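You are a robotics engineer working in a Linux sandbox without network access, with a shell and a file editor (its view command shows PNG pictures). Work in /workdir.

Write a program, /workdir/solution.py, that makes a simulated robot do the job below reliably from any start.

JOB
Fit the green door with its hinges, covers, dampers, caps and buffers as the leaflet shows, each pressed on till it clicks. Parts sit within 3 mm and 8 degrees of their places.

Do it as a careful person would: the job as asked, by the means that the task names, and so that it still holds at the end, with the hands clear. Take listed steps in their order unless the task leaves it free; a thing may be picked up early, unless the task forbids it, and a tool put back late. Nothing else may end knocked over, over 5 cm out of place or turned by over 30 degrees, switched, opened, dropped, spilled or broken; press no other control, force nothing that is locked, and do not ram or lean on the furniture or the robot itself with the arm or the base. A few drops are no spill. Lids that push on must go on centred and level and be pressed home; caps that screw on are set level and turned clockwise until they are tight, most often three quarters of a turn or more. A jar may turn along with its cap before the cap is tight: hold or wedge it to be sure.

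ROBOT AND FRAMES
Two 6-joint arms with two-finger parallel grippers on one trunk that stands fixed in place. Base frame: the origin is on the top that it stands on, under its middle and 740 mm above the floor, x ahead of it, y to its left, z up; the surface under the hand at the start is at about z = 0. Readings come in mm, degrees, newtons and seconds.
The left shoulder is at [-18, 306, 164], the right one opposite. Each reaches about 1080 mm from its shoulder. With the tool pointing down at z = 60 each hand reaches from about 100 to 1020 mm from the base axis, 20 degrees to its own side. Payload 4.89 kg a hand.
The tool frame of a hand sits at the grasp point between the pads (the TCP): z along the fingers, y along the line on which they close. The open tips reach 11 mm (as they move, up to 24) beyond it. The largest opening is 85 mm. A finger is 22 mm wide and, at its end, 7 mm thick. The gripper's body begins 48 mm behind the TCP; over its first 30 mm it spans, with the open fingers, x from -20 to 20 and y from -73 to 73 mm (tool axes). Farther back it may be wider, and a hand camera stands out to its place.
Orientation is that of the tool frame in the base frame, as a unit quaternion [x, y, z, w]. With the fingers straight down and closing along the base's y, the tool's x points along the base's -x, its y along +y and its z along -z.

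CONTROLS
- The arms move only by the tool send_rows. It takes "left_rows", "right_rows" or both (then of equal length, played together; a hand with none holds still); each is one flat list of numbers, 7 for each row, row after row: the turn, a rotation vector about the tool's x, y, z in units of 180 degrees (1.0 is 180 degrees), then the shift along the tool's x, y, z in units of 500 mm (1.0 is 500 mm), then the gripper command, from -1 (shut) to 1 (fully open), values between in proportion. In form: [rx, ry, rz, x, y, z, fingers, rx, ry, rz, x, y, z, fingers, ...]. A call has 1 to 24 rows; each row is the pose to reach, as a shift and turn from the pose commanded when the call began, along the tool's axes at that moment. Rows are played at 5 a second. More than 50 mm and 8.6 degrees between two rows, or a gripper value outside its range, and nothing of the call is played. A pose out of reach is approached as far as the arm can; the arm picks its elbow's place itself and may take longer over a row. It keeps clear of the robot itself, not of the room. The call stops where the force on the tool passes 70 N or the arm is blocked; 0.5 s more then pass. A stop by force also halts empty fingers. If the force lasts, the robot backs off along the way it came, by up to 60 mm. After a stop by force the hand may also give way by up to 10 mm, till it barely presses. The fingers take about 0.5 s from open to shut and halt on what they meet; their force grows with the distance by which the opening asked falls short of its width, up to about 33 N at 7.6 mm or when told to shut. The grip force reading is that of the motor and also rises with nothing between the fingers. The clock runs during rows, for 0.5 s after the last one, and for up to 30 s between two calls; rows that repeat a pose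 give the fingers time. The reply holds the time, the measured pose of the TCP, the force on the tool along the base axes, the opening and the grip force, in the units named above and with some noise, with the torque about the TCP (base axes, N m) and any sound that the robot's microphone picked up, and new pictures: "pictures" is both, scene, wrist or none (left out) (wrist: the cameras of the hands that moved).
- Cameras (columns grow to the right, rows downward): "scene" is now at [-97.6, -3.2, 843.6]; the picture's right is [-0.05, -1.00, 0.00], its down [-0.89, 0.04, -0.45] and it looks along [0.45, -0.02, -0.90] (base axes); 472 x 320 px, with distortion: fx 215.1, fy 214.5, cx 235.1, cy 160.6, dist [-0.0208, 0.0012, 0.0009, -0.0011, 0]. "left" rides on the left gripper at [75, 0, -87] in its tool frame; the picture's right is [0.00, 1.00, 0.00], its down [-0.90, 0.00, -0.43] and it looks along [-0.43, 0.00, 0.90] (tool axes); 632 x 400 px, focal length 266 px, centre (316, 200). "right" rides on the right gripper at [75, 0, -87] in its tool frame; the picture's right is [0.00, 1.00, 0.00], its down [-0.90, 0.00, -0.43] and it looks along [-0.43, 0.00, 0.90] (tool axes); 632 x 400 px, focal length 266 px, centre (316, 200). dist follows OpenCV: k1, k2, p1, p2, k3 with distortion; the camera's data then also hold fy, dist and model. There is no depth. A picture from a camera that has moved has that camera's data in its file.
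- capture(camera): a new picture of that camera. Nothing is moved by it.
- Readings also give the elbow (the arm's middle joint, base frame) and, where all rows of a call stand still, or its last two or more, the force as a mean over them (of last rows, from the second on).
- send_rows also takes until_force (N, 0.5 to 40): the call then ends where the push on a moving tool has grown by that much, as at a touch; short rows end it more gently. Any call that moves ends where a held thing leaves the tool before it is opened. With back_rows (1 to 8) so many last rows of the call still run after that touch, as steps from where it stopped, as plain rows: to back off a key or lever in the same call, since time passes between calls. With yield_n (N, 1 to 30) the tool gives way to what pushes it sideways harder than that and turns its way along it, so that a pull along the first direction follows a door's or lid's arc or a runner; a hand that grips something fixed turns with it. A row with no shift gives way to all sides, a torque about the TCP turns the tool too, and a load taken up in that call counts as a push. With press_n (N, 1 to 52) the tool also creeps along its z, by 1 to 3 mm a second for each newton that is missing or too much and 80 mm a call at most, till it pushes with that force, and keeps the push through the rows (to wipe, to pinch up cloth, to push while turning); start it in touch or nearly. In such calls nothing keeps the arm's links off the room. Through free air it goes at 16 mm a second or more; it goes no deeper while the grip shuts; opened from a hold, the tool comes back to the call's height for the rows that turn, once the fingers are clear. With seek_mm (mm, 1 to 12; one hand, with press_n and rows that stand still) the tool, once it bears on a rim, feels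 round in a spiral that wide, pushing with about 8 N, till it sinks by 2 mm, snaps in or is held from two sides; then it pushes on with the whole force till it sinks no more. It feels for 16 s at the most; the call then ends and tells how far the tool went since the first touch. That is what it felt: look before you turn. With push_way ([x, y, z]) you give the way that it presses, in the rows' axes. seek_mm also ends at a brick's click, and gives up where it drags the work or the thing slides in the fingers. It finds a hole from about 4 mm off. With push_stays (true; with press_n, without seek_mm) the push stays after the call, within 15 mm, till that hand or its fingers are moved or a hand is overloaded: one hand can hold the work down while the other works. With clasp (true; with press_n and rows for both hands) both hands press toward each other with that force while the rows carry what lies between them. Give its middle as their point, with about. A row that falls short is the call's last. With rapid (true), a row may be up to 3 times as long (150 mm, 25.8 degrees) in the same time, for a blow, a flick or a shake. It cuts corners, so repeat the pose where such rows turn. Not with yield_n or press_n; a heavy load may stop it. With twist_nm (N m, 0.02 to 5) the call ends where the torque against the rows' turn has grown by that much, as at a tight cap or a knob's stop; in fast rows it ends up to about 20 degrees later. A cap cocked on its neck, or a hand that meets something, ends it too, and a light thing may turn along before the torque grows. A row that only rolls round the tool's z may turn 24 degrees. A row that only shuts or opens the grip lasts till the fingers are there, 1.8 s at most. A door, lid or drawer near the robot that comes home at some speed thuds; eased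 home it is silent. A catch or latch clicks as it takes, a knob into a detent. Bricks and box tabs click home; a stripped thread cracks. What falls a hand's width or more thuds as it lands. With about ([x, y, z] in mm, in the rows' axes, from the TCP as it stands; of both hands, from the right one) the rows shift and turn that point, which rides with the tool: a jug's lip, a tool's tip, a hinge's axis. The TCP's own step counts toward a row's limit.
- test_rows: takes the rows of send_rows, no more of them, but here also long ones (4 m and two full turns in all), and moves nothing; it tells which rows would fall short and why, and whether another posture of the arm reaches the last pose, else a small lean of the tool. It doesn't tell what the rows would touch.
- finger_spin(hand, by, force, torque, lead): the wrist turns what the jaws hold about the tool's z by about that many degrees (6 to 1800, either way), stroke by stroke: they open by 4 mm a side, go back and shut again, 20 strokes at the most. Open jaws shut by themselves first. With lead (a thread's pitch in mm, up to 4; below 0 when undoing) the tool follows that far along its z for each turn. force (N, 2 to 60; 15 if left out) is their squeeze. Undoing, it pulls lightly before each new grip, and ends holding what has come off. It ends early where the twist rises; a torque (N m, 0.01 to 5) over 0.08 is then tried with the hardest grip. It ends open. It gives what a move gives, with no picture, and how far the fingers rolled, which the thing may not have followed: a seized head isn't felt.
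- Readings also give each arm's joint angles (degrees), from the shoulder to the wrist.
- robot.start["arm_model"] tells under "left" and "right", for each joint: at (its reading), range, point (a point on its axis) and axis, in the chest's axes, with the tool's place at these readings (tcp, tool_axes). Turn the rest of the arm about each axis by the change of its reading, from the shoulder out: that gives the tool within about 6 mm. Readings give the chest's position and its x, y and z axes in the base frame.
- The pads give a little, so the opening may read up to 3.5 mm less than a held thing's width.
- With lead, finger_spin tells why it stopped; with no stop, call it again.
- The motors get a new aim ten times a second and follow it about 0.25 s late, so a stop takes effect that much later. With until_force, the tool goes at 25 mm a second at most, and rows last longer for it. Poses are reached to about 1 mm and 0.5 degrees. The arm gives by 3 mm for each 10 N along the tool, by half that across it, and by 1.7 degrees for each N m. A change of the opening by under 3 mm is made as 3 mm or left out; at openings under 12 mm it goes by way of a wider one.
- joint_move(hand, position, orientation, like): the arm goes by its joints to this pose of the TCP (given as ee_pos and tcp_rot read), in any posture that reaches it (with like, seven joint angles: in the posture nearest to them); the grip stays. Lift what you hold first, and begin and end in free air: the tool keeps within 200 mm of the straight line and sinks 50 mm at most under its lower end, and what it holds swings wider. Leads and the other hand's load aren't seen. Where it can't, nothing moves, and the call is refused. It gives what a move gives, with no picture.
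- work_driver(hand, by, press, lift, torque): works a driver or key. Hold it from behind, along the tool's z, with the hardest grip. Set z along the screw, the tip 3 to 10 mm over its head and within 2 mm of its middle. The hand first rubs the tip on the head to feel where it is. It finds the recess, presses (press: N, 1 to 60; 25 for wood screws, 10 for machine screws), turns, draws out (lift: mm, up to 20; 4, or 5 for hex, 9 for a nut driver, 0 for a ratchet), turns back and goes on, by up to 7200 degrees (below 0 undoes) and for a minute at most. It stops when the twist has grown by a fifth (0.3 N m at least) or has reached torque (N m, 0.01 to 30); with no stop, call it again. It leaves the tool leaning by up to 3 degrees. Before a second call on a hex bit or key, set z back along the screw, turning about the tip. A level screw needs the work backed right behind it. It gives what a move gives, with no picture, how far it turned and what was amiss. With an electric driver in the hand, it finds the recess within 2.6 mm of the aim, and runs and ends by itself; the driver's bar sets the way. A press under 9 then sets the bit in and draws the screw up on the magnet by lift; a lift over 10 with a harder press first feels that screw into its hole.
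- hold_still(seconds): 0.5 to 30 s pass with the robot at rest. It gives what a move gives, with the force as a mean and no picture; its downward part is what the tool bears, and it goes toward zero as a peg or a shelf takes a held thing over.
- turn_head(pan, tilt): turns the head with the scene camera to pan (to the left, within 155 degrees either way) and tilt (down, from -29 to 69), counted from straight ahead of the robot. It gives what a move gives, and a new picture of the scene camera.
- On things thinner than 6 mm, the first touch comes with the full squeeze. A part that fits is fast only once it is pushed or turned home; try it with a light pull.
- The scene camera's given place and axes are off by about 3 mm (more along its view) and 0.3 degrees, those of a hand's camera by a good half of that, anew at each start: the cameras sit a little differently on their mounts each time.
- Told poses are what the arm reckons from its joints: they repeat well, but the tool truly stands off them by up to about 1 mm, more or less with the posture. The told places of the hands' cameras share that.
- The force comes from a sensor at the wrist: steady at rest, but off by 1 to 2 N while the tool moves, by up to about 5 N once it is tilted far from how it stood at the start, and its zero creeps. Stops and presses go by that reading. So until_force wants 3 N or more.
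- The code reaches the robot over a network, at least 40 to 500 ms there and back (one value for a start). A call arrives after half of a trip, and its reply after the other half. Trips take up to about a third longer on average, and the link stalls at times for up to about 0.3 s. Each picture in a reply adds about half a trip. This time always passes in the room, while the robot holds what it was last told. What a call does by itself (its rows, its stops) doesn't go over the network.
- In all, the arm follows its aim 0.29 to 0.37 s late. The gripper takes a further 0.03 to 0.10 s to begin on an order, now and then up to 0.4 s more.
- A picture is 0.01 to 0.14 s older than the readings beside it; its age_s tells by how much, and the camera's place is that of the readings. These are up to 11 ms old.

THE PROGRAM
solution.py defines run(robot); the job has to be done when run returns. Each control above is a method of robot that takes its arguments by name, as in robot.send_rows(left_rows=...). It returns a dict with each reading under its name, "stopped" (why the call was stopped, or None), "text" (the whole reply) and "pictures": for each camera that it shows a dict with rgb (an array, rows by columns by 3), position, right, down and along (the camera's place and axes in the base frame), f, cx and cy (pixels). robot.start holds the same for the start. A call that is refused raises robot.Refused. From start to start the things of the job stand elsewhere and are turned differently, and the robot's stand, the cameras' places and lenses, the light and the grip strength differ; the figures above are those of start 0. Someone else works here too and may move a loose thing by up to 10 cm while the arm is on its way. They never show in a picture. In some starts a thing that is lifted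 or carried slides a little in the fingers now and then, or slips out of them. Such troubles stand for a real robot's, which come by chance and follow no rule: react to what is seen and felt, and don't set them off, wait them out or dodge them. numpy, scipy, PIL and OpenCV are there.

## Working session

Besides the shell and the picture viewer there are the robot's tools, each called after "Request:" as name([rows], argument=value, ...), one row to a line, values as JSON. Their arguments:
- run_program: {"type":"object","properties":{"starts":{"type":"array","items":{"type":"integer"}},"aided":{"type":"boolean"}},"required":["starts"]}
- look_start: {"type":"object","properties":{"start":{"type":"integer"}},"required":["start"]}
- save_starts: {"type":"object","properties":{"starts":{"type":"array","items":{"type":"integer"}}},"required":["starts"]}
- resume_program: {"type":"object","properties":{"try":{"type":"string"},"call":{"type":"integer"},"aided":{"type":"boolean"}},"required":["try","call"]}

Start 0 reads:
time_s: 0.0
left_ee_pos: [474.1, -23.6, 262.1]
left_tcp_rot: [0.0, 1.0, 0.0, -0.001]
left_contact_force: [0.0, 0.0, 0.0]
left_torque: [0.0, 0.0, 0.0]
left_opening: 85.3
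left_finger_force: 0.1
left_joint angles: [34.2, 14.5, 0.0, 85.9, 100.4, 90.0, 34.2]
left_elbow: [143.9, 354.1, 575.0]
right_ee_pos: [280.5, -760.4, 308.1]
right_tcp_rot: [0.0, 1.0, 0.0, 0.0]
right_contact_force: [0.0, 0.0, 0.0]
right_torque: [0.0, 0.0, 0.0]
right_opening: 85.3
right_finger_force: 0.1
right_joint angles: [-76.4, -14.8, 0.0, 108.4, 93.6, 90.0, -76.4]
right_elbow: [41.0, -313.1, 574.9]
chest position: [0.2, 0.2, 164.0]
chest axes: [[1.0, 0.0004, 0.0], [-0.0004, 1.0, 0.0], [0.0, 0.0, 1.0]]
head pan, tilt: [-2.9, 63.5]
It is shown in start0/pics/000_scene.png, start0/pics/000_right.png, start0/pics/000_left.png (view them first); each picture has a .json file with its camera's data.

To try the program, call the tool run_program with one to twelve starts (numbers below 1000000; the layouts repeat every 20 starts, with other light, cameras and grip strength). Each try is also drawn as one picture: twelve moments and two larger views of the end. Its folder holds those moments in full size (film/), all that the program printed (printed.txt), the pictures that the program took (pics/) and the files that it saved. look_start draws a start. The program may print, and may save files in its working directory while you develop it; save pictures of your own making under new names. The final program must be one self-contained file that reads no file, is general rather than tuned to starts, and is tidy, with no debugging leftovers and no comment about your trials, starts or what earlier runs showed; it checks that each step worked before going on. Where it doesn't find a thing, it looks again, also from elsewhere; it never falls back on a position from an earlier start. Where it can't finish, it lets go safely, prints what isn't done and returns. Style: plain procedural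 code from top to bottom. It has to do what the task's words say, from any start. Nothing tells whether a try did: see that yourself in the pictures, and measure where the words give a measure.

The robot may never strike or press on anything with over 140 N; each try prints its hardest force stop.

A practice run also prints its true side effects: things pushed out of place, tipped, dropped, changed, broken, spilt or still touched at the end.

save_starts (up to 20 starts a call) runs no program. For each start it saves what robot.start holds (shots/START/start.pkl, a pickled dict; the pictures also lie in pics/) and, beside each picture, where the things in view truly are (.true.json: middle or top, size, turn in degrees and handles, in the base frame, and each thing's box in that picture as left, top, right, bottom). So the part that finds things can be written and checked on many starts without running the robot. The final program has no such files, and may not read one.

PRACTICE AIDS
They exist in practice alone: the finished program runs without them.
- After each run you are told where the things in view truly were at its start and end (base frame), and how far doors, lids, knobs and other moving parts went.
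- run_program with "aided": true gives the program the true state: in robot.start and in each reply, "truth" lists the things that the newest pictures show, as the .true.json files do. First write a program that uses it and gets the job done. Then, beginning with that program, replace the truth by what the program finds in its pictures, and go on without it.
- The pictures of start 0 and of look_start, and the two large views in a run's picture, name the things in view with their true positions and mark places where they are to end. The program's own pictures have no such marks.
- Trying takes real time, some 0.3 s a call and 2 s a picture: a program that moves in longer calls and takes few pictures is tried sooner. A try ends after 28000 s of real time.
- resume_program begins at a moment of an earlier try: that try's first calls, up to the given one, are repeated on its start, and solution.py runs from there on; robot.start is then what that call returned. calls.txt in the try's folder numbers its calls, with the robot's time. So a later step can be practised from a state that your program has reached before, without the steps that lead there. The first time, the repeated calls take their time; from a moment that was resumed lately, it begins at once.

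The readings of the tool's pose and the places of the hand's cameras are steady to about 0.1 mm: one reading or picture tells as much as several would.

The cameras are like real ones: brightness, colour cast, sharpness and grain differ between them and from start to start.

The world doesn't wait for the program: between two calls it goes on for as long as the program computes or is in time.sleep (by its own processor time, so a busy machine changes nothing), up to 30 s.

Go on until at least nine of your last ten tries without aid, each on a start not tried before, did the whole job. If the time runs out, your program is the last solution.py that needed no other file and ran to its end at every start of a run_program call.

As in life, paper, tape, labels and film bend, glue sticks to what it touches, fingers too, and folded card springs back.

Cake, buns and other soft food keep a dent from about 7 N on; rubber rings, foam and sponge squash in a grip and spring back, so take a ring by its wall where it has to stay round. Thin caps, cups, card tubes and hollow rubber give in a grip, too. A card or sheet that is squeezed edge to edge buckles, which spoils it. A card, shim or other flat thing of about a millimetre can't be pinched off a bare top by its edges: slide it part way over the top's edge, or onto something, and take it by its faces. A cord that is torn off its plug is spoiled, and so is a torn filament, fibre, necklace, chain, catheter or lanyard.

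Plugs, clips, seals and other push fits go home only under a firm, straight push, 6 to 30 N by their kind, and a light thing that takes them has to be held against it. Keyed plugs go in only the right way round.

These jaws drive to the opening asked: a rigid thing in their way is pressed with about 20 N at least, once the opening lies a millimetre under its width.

```bash
cd /workdir; ls -laR . | head -50; cat start0/pics/*.json; nproc; free -g; python3 -c "import numpy, scipy, cv2, PIL; print(numpy.__version__, scipy.__version__, cv2.__version__, PIL.__version__)"; python3 --version; pip list 2>/dev/null
```

```text
.:
total 16
drwxr-xr-x  4 agent agent 4096 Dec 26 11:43 .
drwxr-xr-x 22 root  root  4096 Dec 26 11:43 ..
drwxr-xr-x  2 agent agent 4096 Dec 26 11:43 pics
drwxr-xr-x  3 agent agent 4096 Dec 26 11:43 start0

./pics:
total 8
drwxr-xr-x 2 agent agent 4096 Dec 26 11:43 .
drwxr-xr-x 4 agent agent 4096 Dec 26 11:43 ..

./start0:
total 12
drwxr-xr-x 3 agent agent 4096 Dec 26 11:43 .
drwxr-xr-x 4 agent agent 4096 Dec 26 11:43 ..
drwxr-xr-x 2 agent agent 4096 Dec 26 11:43 pics

./start0/pics:
total 900
drwxr-xr-x 2 agent agent   4096 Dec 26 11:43 .
drwxr-xr-x 3 agent agent   4096 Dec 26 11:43 ..
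-rw-r--r-- 1 agent agent    192 Jan  1  1970 000_left.json
-rw-r--r-- 1 agent agent 268115 Jan  1  1970 000_left.png
-rw-r--r-- 1 agent agent    195 Jan  1  1970 000_right.json
-rw-r--r-- 1 agent agent 389438 Jan  1  1970 000_right.png
-rw-r--r-- 1 agent agent    272 Jan  1  1970 000_scene.json
-rw-r--r-- 1 agent agent 234460 Jan  1  1970 000_scene.png
{"position": [399.7, -23.5, 348.5], "right": [-0.0003, 1.0, -0.0012], "down": [0.903, 0.0009, 0.4296], "along": [0.4296, -0.0009, -0.903], "f": 266.5, "cx": 316.0, "cy": 200.0, "age_s": 0.028}{"position": [205.5, -760.7, 395.0], "right": [-0.0003, 1.0, -0.0019], "down": [0.9026, 0.0011, 0.4304], "along": [0.4304, -0.0017, -0.9026], "f": 266.5, "cx": 316.0, "cy": 200.0, "age_s": 0.041}{"position": [-97.6, -3.2, 843.6], "right": [-0.0501, -0.9987, 0.0], "down": [-0.8939, 0.0448, -0.446], "along": [0.4455, -0.0223, -0.895], "f": 215.1, "cx": 235.1, "cy": 160.6, "fy": 214.5, "dist": [-0.0208, 0.0012, 0.0009, -0.0011, 0], "model": "radial", "age_s": 0.033}2
               total        used        free      shared  buff/cache   available
Mem:               3           0           3           0           0           3
Swap:              0           0           0
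2.3.5 1.16.1 4.12.0 12.3.0
Python 3.13.15
```

View /workdir/start0/pics/000_scene.png

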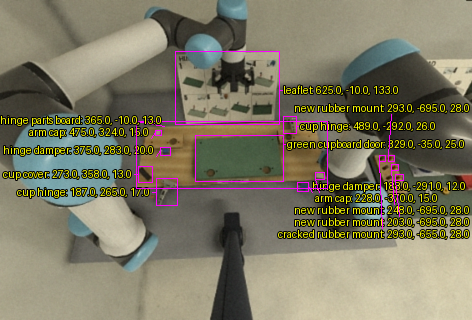

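View /workdir/start0/pics/000_left.png

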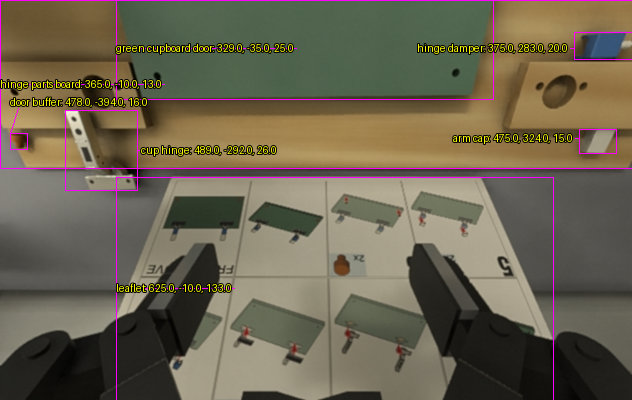

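View /workdir/start0/pics/000_right.png

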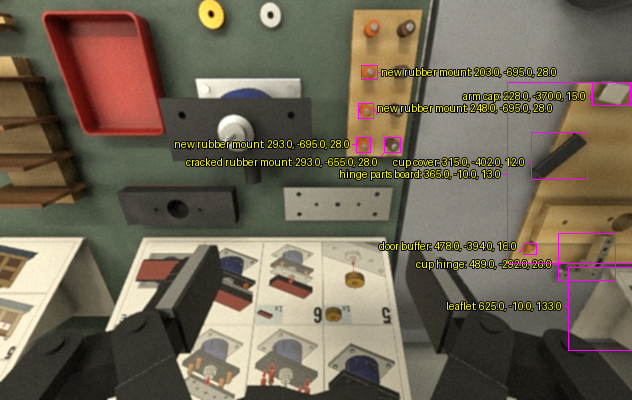

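Request:
save_starts(starts=[0,1,2,3,4,5,6,7,8,9,10,11,12,13,14,15,16,17,18,19])

```text
shots/0: start.pkl, pics/000_scene.true.json, pics/000_right.true.json, pics/000_left.true.json
shots/1: start.pkl, pics/000_scene.true.json, pics/000_right.true.json, pics/000_left.true.json
shots/2: start.pkl, pics/000_scene.true.json, pics/000_right.true.json, pics/000_left.true.json
shots/3: start.pkl, pics/000_scene.true.json, pics/000_right.true.json, pics/000_left.true.json
shots/4: start.pkl, pics/000_scene.true.json, pics/000_right.true.json, pics/000_left.true.json
shots/5: start.pkl, pics/000_scene.true.json, pics/000_right.true.json, pics/000_left.true.json
shots/6: start.pkl, pics/000_scene.true.json, pics/000_right.true.json, pics/000_left.true.json
shots/7: start.pkl, pics/000_scene.true.json, pics/000_right.true.json, pics/000_left.true.json
shots/8: start.pkl, pics/000_scene.true.json, pics/000_right.true.json, pics/000_left.true.json
shots/9: start.pkl, pics/000_scene.true.json, pics/000_right.true.json, pics/000_left.true.json
shots/10: start.pkl, pics/000_scene.true.json, pics/000_right.true.json, pics/000_left.true.json
shots/11: start.pkl, pics/000_scene.true.json, pics/000_right.true.json, pics/000_left.true.json
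shots/12: start.pkl, pics/000_scene.true.json, pics/000_right.true.json, pics/000_left.true.json
shots/13: start.pkl, pics/000_scene.true.json, pics/000_right.true.json, pics/000_left.true.json
shots/14: start.pkl, pics/000_scene.true.json, pics/000_right.true.json, pics/000_left.true.json
shots/15: start.pkl, pics/000_scene.true.json, pics/000_right.true.json, pics/000_left.true.json
shots/16: start.pkl, pics/000_scene.true.json, pics/000_right.true.json, pics/000_left.true.json
shots/17: start.pkl, pics/000_scene.true.json, pics/000_right.true.json, pics/000_left.true.json
shots/18: start.pkl, pics/000_scene.true.json, pics/000_right.true.json, pics/000_left.true.json
shots/19: start.pkl, pics/000_scene.true.json, pics/000_right.true.json, pics/000_left.true.json
```

Request:
look_start(start=1)

```text
time_s: 0.0
left_ee_pos: [474.1, -20.5, 267.8]
left_tcp_rot: [0.0, 1.0, 0.0, 0.0]
left_contact_force: [0.0, 0.0, 0.0]
left_torque: [0.0, 0.0, 0.0]
left_opening: 85.1
left_finger_force: 0.0
left_joint angles: [34.0, 14.1, 0.0, 85.7, 99.8, 90.0, 34.0]
left_elbow: [142.0, 356.0, 576.0]
right_ee_pos: [384.0, -579.0, 358.6]
right_tcp_rot: [-0.001, 1.0, -0.001, 0.0]
right_contact_force: [0.0, 0.0, 0.0]
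right_torque: [0.0, 0.0, 0.0]
right_opening: 85.1
right_finger_force: 0.0
right_joint angles: [-47.9, -21.4, 0.0, 105.4, 84.1, 90.1, -48.0]
right_elbow: [-38.0, -300.0, 560.0]
chest position: [0.1, -0.1, 163.8]
chest axes: [[1.0, 0.0004, 0.0], [-0.0004, 1.0, 0.0], [0.0, 0.0, 1.0]]
head pan, tilt: [6.6, 65.4]
pictures: runs/002_start1/pics/000_scene.png, runs/002_start1/pics/000_right.png, runs/002_start1/pics/000_left.png
```

```bash
cd /workdir; cat shots/0/pics/000_scene.true.json; echo; cat shots/0/pics/000_left.true.json; echo; python3 -c "
import pickle
s=pickle.load(open('shots/0/start.pkl','rb'))
for k,v in s.items():
    if k=='pictures':
        for c,p in v.items(): print(c,{a:(b if a!='rgb' else b.shape) for a,b in p.items()})
    else: print(k,':',v)
"
```

```text
{"time_s": 0.0, "things": [{"name": "green cupboard door", "centre": [329.0, -35.0, 25.0], "size": [360.0, 190.0, 19.0], "yaw": 91.0, "tilt": 0, "foot_top_z": [15.0, 34.0], "box": [195, 135, 283, 181]}, {"name": "cup hinge", "centre": [187.0, 265.0, 17.0], "size": [62.0, 101.0, 36.0], "yaw": 67.0, "tilt": 22, "foot_top_z": [-22.0, 56.0], "box": [156, 178, 177, 205]}, {"name": "cup hinge", "centre": [489.0, -292.0, 26.0], "size": [62.0, 101.0, 36.0], "yaw": 91.0, "tilt": 3, "foot_top_z": [6.0, 47.0], "box": [283, 116, 296, 133]}, {"name": "cup cover", "centre": [273.0, 358.0, 13.0], "size": [69.0, 23.0, 8.0], "yaw": -137.0, "tilt": 0, "foot_top_z": [9.0, 17.0], "box": [138, 166, 152, 182]}, {"name": "cup cover", "centre": [315.0, -402.0, 12.0], "size": [69.0, 23.0, 8.0], "yaw": 145.0, "tilt": 6, "foot_top_z": [5.0, 19.0]}, {"name": "hinge damper", "centre": [375.0, 283.0, 20.0], "size": [23.0, 39.0, 21.0], "yaw": -178.0, "tilt": 0, "foot_top_z": [9.0, 30.0], "box": [160, 147, 170, 155]}, {"name": "hinge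 damper", "centre": [188.0, -291.0, 12.0], "size": [23.0, 39.0, 21.0], "yaw": -28.0, "tilt": 90, "foot_top_z": [0.0, 23.0], "box": [297, 182, 308, 191]}, {"name": "arm cap", "centre": [475.0, 324.0, 15.0], "size": [22.0, 30.0, 12.0], "yaw": -91.0, "tilt": 0, "foot_top_z": [9.0, 21.0], "box": [155, 130, 161, 135]}, {"name": "arm cap", "centre": [228.0, -370.0, 15.0], "size": [22.0, 30.0, 12.0], "yaw": 169.0, "tilt": 0, "foot_top_z": [9.0, 21.0], "box": [315, 172, 324, 179]}, {"name": "door buffer", "centre": [478.0, -394.0, 16.0], "size": [14.0, 14.0, 18.0], "yaw": 90.0, "tilt": 93, "foot_top_z": [8.0, 24.0]}, {"name": "leaflet", "centre": [625.0, -10.0, 133.0], "size": [420.0, 193.0, 265.0], "yaw": -90.0, "tilt": 0, "foot_top_z": [0.0, 265.0], "box": [175, 51, 279, 124]}, {"name": "hinge parts board", "centre": [365.0, -10.0, 13.0], "size": [800.0, 300.0, 25.0], "yaw": -90.0, "tilt": 0, "foot_top_z": [0.0, 25.0], "box": [136, 121, 327, 188]}, {"name": "new rubber mount", "centre": [293.0, -695.0, 28.0], "size": [16.0, 16.0, 36.0], "yaw": -90.0, "tilt": 0, "foot_top_z": [10.0, 46.0], "box": [388, 155, 394, 161]}, {"name": "new rubber mount", "centre": [248.0, -695.0, 28.0], "size": [16.0, 16.0, 36.0], "yaw": -90.0, "tilt": 0, "foot_top_z": [10.0, 46.0], "box": [391, 164, 398, 170]}, {"name": "new rubber mount", "centre": [203.0, -695.0, 28.0], "size": [16.0, 16.0, 36.0], "yaw": -90.0, "tilt": 0, "foot_top_z": [10.0, 46.0], "box": [395, 174, 403, 180]}, {"name": "cracked rubber mount", "centre": [293.0, -655.0, 28.0], "size": [16.0, 16.0, 36.0], "yaw": -90.0, "tilt": 0, "foot_top_z": [10.0, 46.0], "box": [379, 155, 385, 161]}]}
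{"time_s": 0.0, "things": [{"name": "green cupboard door", "centre": [329.0, -35.0, 25.0], "size": [360.0, 190.0, 19.0], "yaw": 91.0, "tilt": 0, "foot_top_z": [15.0, 34.0], "box": [116, 0, 493, 99]}, {"name": "cup hinge", "centre": [187.0, 265.0, 17.0], "size": [62.0, 101.0, 36.0], "yaw": 67.0, "tilt": 22, "foot_top_z": [-22.0, 56.0]}, {"name": "cup hinge", "centre": [489.0, -292.0, 26.0], "size": [62.0, 101.0, 36.0], "yaw": 91.0, "tilt": 3, "foot_top_z": [6.0, 47.0], "box": [65, 110, 137, 190]}, {"name": "cup cover", "centre": [273.0, 358.0, 13.0], "size": [69.0, 23.0, 8.0], "yaw": -137.0, "tilt": 0, "foot_top_z": [9.0, 17.0]}, {"name": "cup cover", "centre": [315.0, -402.0, 12.0], "size": [69.0, 23.0, 8.0], "yaw": 145.0, "tilt": 6, "foot_top_z": [5.0, 19.0]}, {"name": "hinge damper", "centre": [375.0, 283.0, 20.0], "size": [23.0, 39.0, 21.0], "yaw": -178.0, "tilt": 0, "foot_top_z": [9.0, 30.0], "box": [574, 32, 632, 59]}, {"name": "hinge damper", "centre": [188.0, -291.0, 12.0], "size": [23.0, 39.0, 21.0], "yaw": -28.0, "tilt": 90, "foot_top_z": [0.0, 23.0]}, {"name": "arm cap", "centre": [475.0, 324.0, 15.0], "size": [22.0, 30.0, 12.0], "yaw": -91.0, "tilt": 0, "foot_top_z": [9.0, 21.0], "box": [579, 129, 616, 153]}, {"name": "arm cap", "centre": [228.0, -370.0, 15.0], "size": [22.0, 30.0, 12.0], "yaw": 169.0, "tilt": 0, "foot_top_z": [9.0, 21.0]}, {"name": "door buffer", "centre": [478.0, -394.0, 16.0], "size": [14.0, 14.0, 18.0], "yaw": 90.0, "tilt": 93, "foot_top_z": [8.0, 24.0], "box": [10, 133, 27, 149]}, {"name": "leaflet", "centre": [625.0, -10.0, 133.0], "size": [420.0, 193.0, 265.0], "yaw": -90.0, "tilt": 0, "foot_top_z": [0.0, 265.0], "box": [116, 177, 553, 400]}, {"name": "hinge parts board", "centre": [365.0, -10.0, 13.0], "size": [800.0, 300.0, 25.0], "yaw":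 -90.0, "tilt": 0, "foot_top_z": [0.0, 25.0], "box": [0, 0, 632, 168]}, {"name": "new rubber mount", "centre": [293.0, -695.0, 28.0], "size": [16.0, 16.0, 36.0], "yaw": -90.0, "tilt": 0, "foot_top_z": [10.0, 46.0]}, {"name": "new rubber mount", "centre": [248.0, -695.0, 28.0], "size": [16.0, 16.0, 36.0], "yaw": -90.0, "tilt": 0, "foot_top_z": [10.0, 46.0]}, {"name": "new rubber mount", "centre": [203.0, -695.0, 28.0], "size": [16.0, 16.0, 36.0], "yaw": -90.0, "tilt": 0, "foot_top_z": [10.0, 46.0]}, {"name": "cracked rubber mount", "centre": [293.0, -655.0, 28.0], "size": [16.0, 16.0, 36.0], "yaw": -90.0, "tilt": 0, "foot_top_z": [10.0, 46.0]}]}
stopped : None
text : time_s: 0.0
left_ee_pos: [474.1, -23.6, 262.1]
left_tcp_rot: [0.0, 1.0, 0.0, -0.001]
left_contact_force: [0.0, 0.0, 0.0]
left_torque: [0.0, 0.0, 0.0]
left_opening: 85.3
left_finger_force: 0.1
left_joint angles: [34.2, 14.5, 0.0, 85.9, 100.4, 90.0, 34.2]
left_elbow: [143.9, 354.1, 575.0]
right_ee_pos: [280.5, -760.4, 308.1]
right_tcp_rot: [0.0, 1.0, 0.0, 0.0]
right_contact_force: [0.0, 0.0, 0.0]
right_torque: [0.0, 0.0, 0.0]
right_opening: 85.3
right_finger_force: 0.1
right_joint angles: [-76.4, -14.8, 0.0, 108.4, 93.6, 90.0, -76.4]
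right_elbow: [41.0, -313.1, 574.9]
chest position: [0.2, 0.2, 164.0]
chest axes: [[1.0, 0.0004, 0.0], [-0.0004, 1.0, 0.0], [0.0, 0.0, 1.0]]
head pan, tilt: [-2.9, 63.5]
time_s : 0.0
left_ee_pos : [474.1, -23.6, 262.1]
left_tcp_rot : [0.0, 1.0, 0.0, -0.001]
left_contact_force : [0.0, 0.0, 0.0]
left_torque : [0.0, 0.0, 0.0]
left_opening : 85.3
left_finger_force : 0.1
left_joint angles : [34.2, 14.5, 0.0, 85.9, 100.4, 90.0, 34.2]
left_elbow : [143.9, 354.1, 575.0]
right_ee_pos : [280.5, -760.4, 308.1]
right_tcp_rot : [0.0, 1.0, 0.0, 0.0]
right_contact_force : [0.0, 0.0, 0.0]
right_torque : [0.0, 0.0, 0.0]
right_opening : 85.3
right_finger_force : 0.1
right_joint angles : [-76.4, -14.8, 0.0, 108.4, 93.6, 90.0, -76.4]
right_elbow : [41.0, -313.1, 574.9]
chest position : [0.2, 0.2, 164.0]
chest axes : [[1.0, 0.0004, 0.0], [-0.0004, 1.0, 0.0], [0.0, 0.0, 1.0]]
head pan, tilt : [-2.9, 63.5]
scene {'position': array([-97.6,  -3.2, 843.6]), 'right': array([-0.0501, -0.9987,  0.    ]), 'down': array([-0.8939,  0.0448, -0.446 ]), 'along': array([ 0.4455, -0.0223, -0.895 ]), 'f': 215.1, 'cx': 235.1, 'cy': 160.6, 'fy': 214.5, 'dist': array([-0.0208,  0.0012,  0.0009, -0.0011,  0.    ]), 'model': 'radial', 'age_s': 0.033, 'rgb': (320, 472, 3)}
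right {'position': array([ 205.5, -760.7,  395. ]), 'right': array([-3.0e-04,  1.0e+00, -1.9e-03]), 'down': array([0.9026, 0.0011, 0.4304]), 'along': array([ 0.4304, -0.0017, -0.9026]), 'f': 266.5, 'cx': 316.0, 'cy': 200.0, 'age_s': 0.041, 'rgb': (400, 632, 3)}
left {'position': array([399.7, -23.5, 348.5]), 'right': array([-3.0e-04,  1.0e+00, -1.2e-03]), 'down': array([9.030e-01, 9.000e-04, 4.296e-01]), 'along': array([ 4.296e-01, -9.000e-04, -9.030e-01]), 'f': 266.5, 'cx': 316.0, 'cy': 200.0, 'age_s': 0.028, 'rgb': (400, 632, 3)}
arm_model : {'left': {'at': [34.21, 14.53, 0.0, 85.94, 100.43, 89.96, 34.2], 'range': [[-170.0, 170.0], [-95.0, 112.0], [0.0, 0.0], [2.0, 164.0], [-66.0, 273.0], [-170.0, 170.0], [-175.0, 175.0]], 'point': [[60.0, 420.0, 0.0], [-17.6, 305.9, 0.0], [-17.6, 305.9, 0.0], [144.2, 354.3, 411.4], [463.0, 137.5, 340.2], [391.6, 32.5, 340.2], [474.2, -23.7, 240.1]], 'axis': [[0.0, 0.0, -1.0], [0.5623, 0.8269, 0.0], [0.0, 0.0, 0.0], [0.5623, 0.8269, 0.0], [-0.5623, -0.8269, 0.0], [0.8269, -0.5623, -0.0007], [0.001, 0.0001, 1.0]], 'slides': [False, False, False, False, False, False, False], 'tcp': [474.1, -23.8, 98.1], 'tool_axes': [[-1.0, 0.0002, 0.001], [0.0002, 1.0, -0.0001], [-0.001, -0.0001, -1.0]]}, 'right': {'at': [-76.38, -14.82, 0.0, 108.42, 93.64, 90.02, -76.37], 'range': [[-170.0, 170.0], [-95.0, 112.0], [0.0, 0.0], [2.0, 164.0], [-66.0, 273.0], [-170.0, 170.0], [-175.0, 175.0]], 'point': [[60.0, -420.0, 0.0], [194.1, -387.5, 0.0], [194.1, -387.5, 0.0], [41.2, -312.7, 410.9], [133.3, -692.9, 386.3], [256.8, -663.0, 386.3], [280.3, -760.3, 286.3]], 'axis': [[0.0, 0.0, 1.0], [0.9719, 0.2355, 0.0], [0.0, 0.0, 0.0], [0.9719, 0.2355, 0.0], [-0.9719, -0.2355, 0.0], [-0.2355, 0.9719, -0.0006], [-0.0002, -0.0007, -1.0]], 'slides': [False, False, False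, False, False, False, False], 'tcp': [280.3, -760.4, 144.3], 'tool_axes': [[-1.0, 0.0001, 0.0002], [0.0001, 1.0, -0.0007], [-0.0002, -0.0007, -1.0]]}}
```

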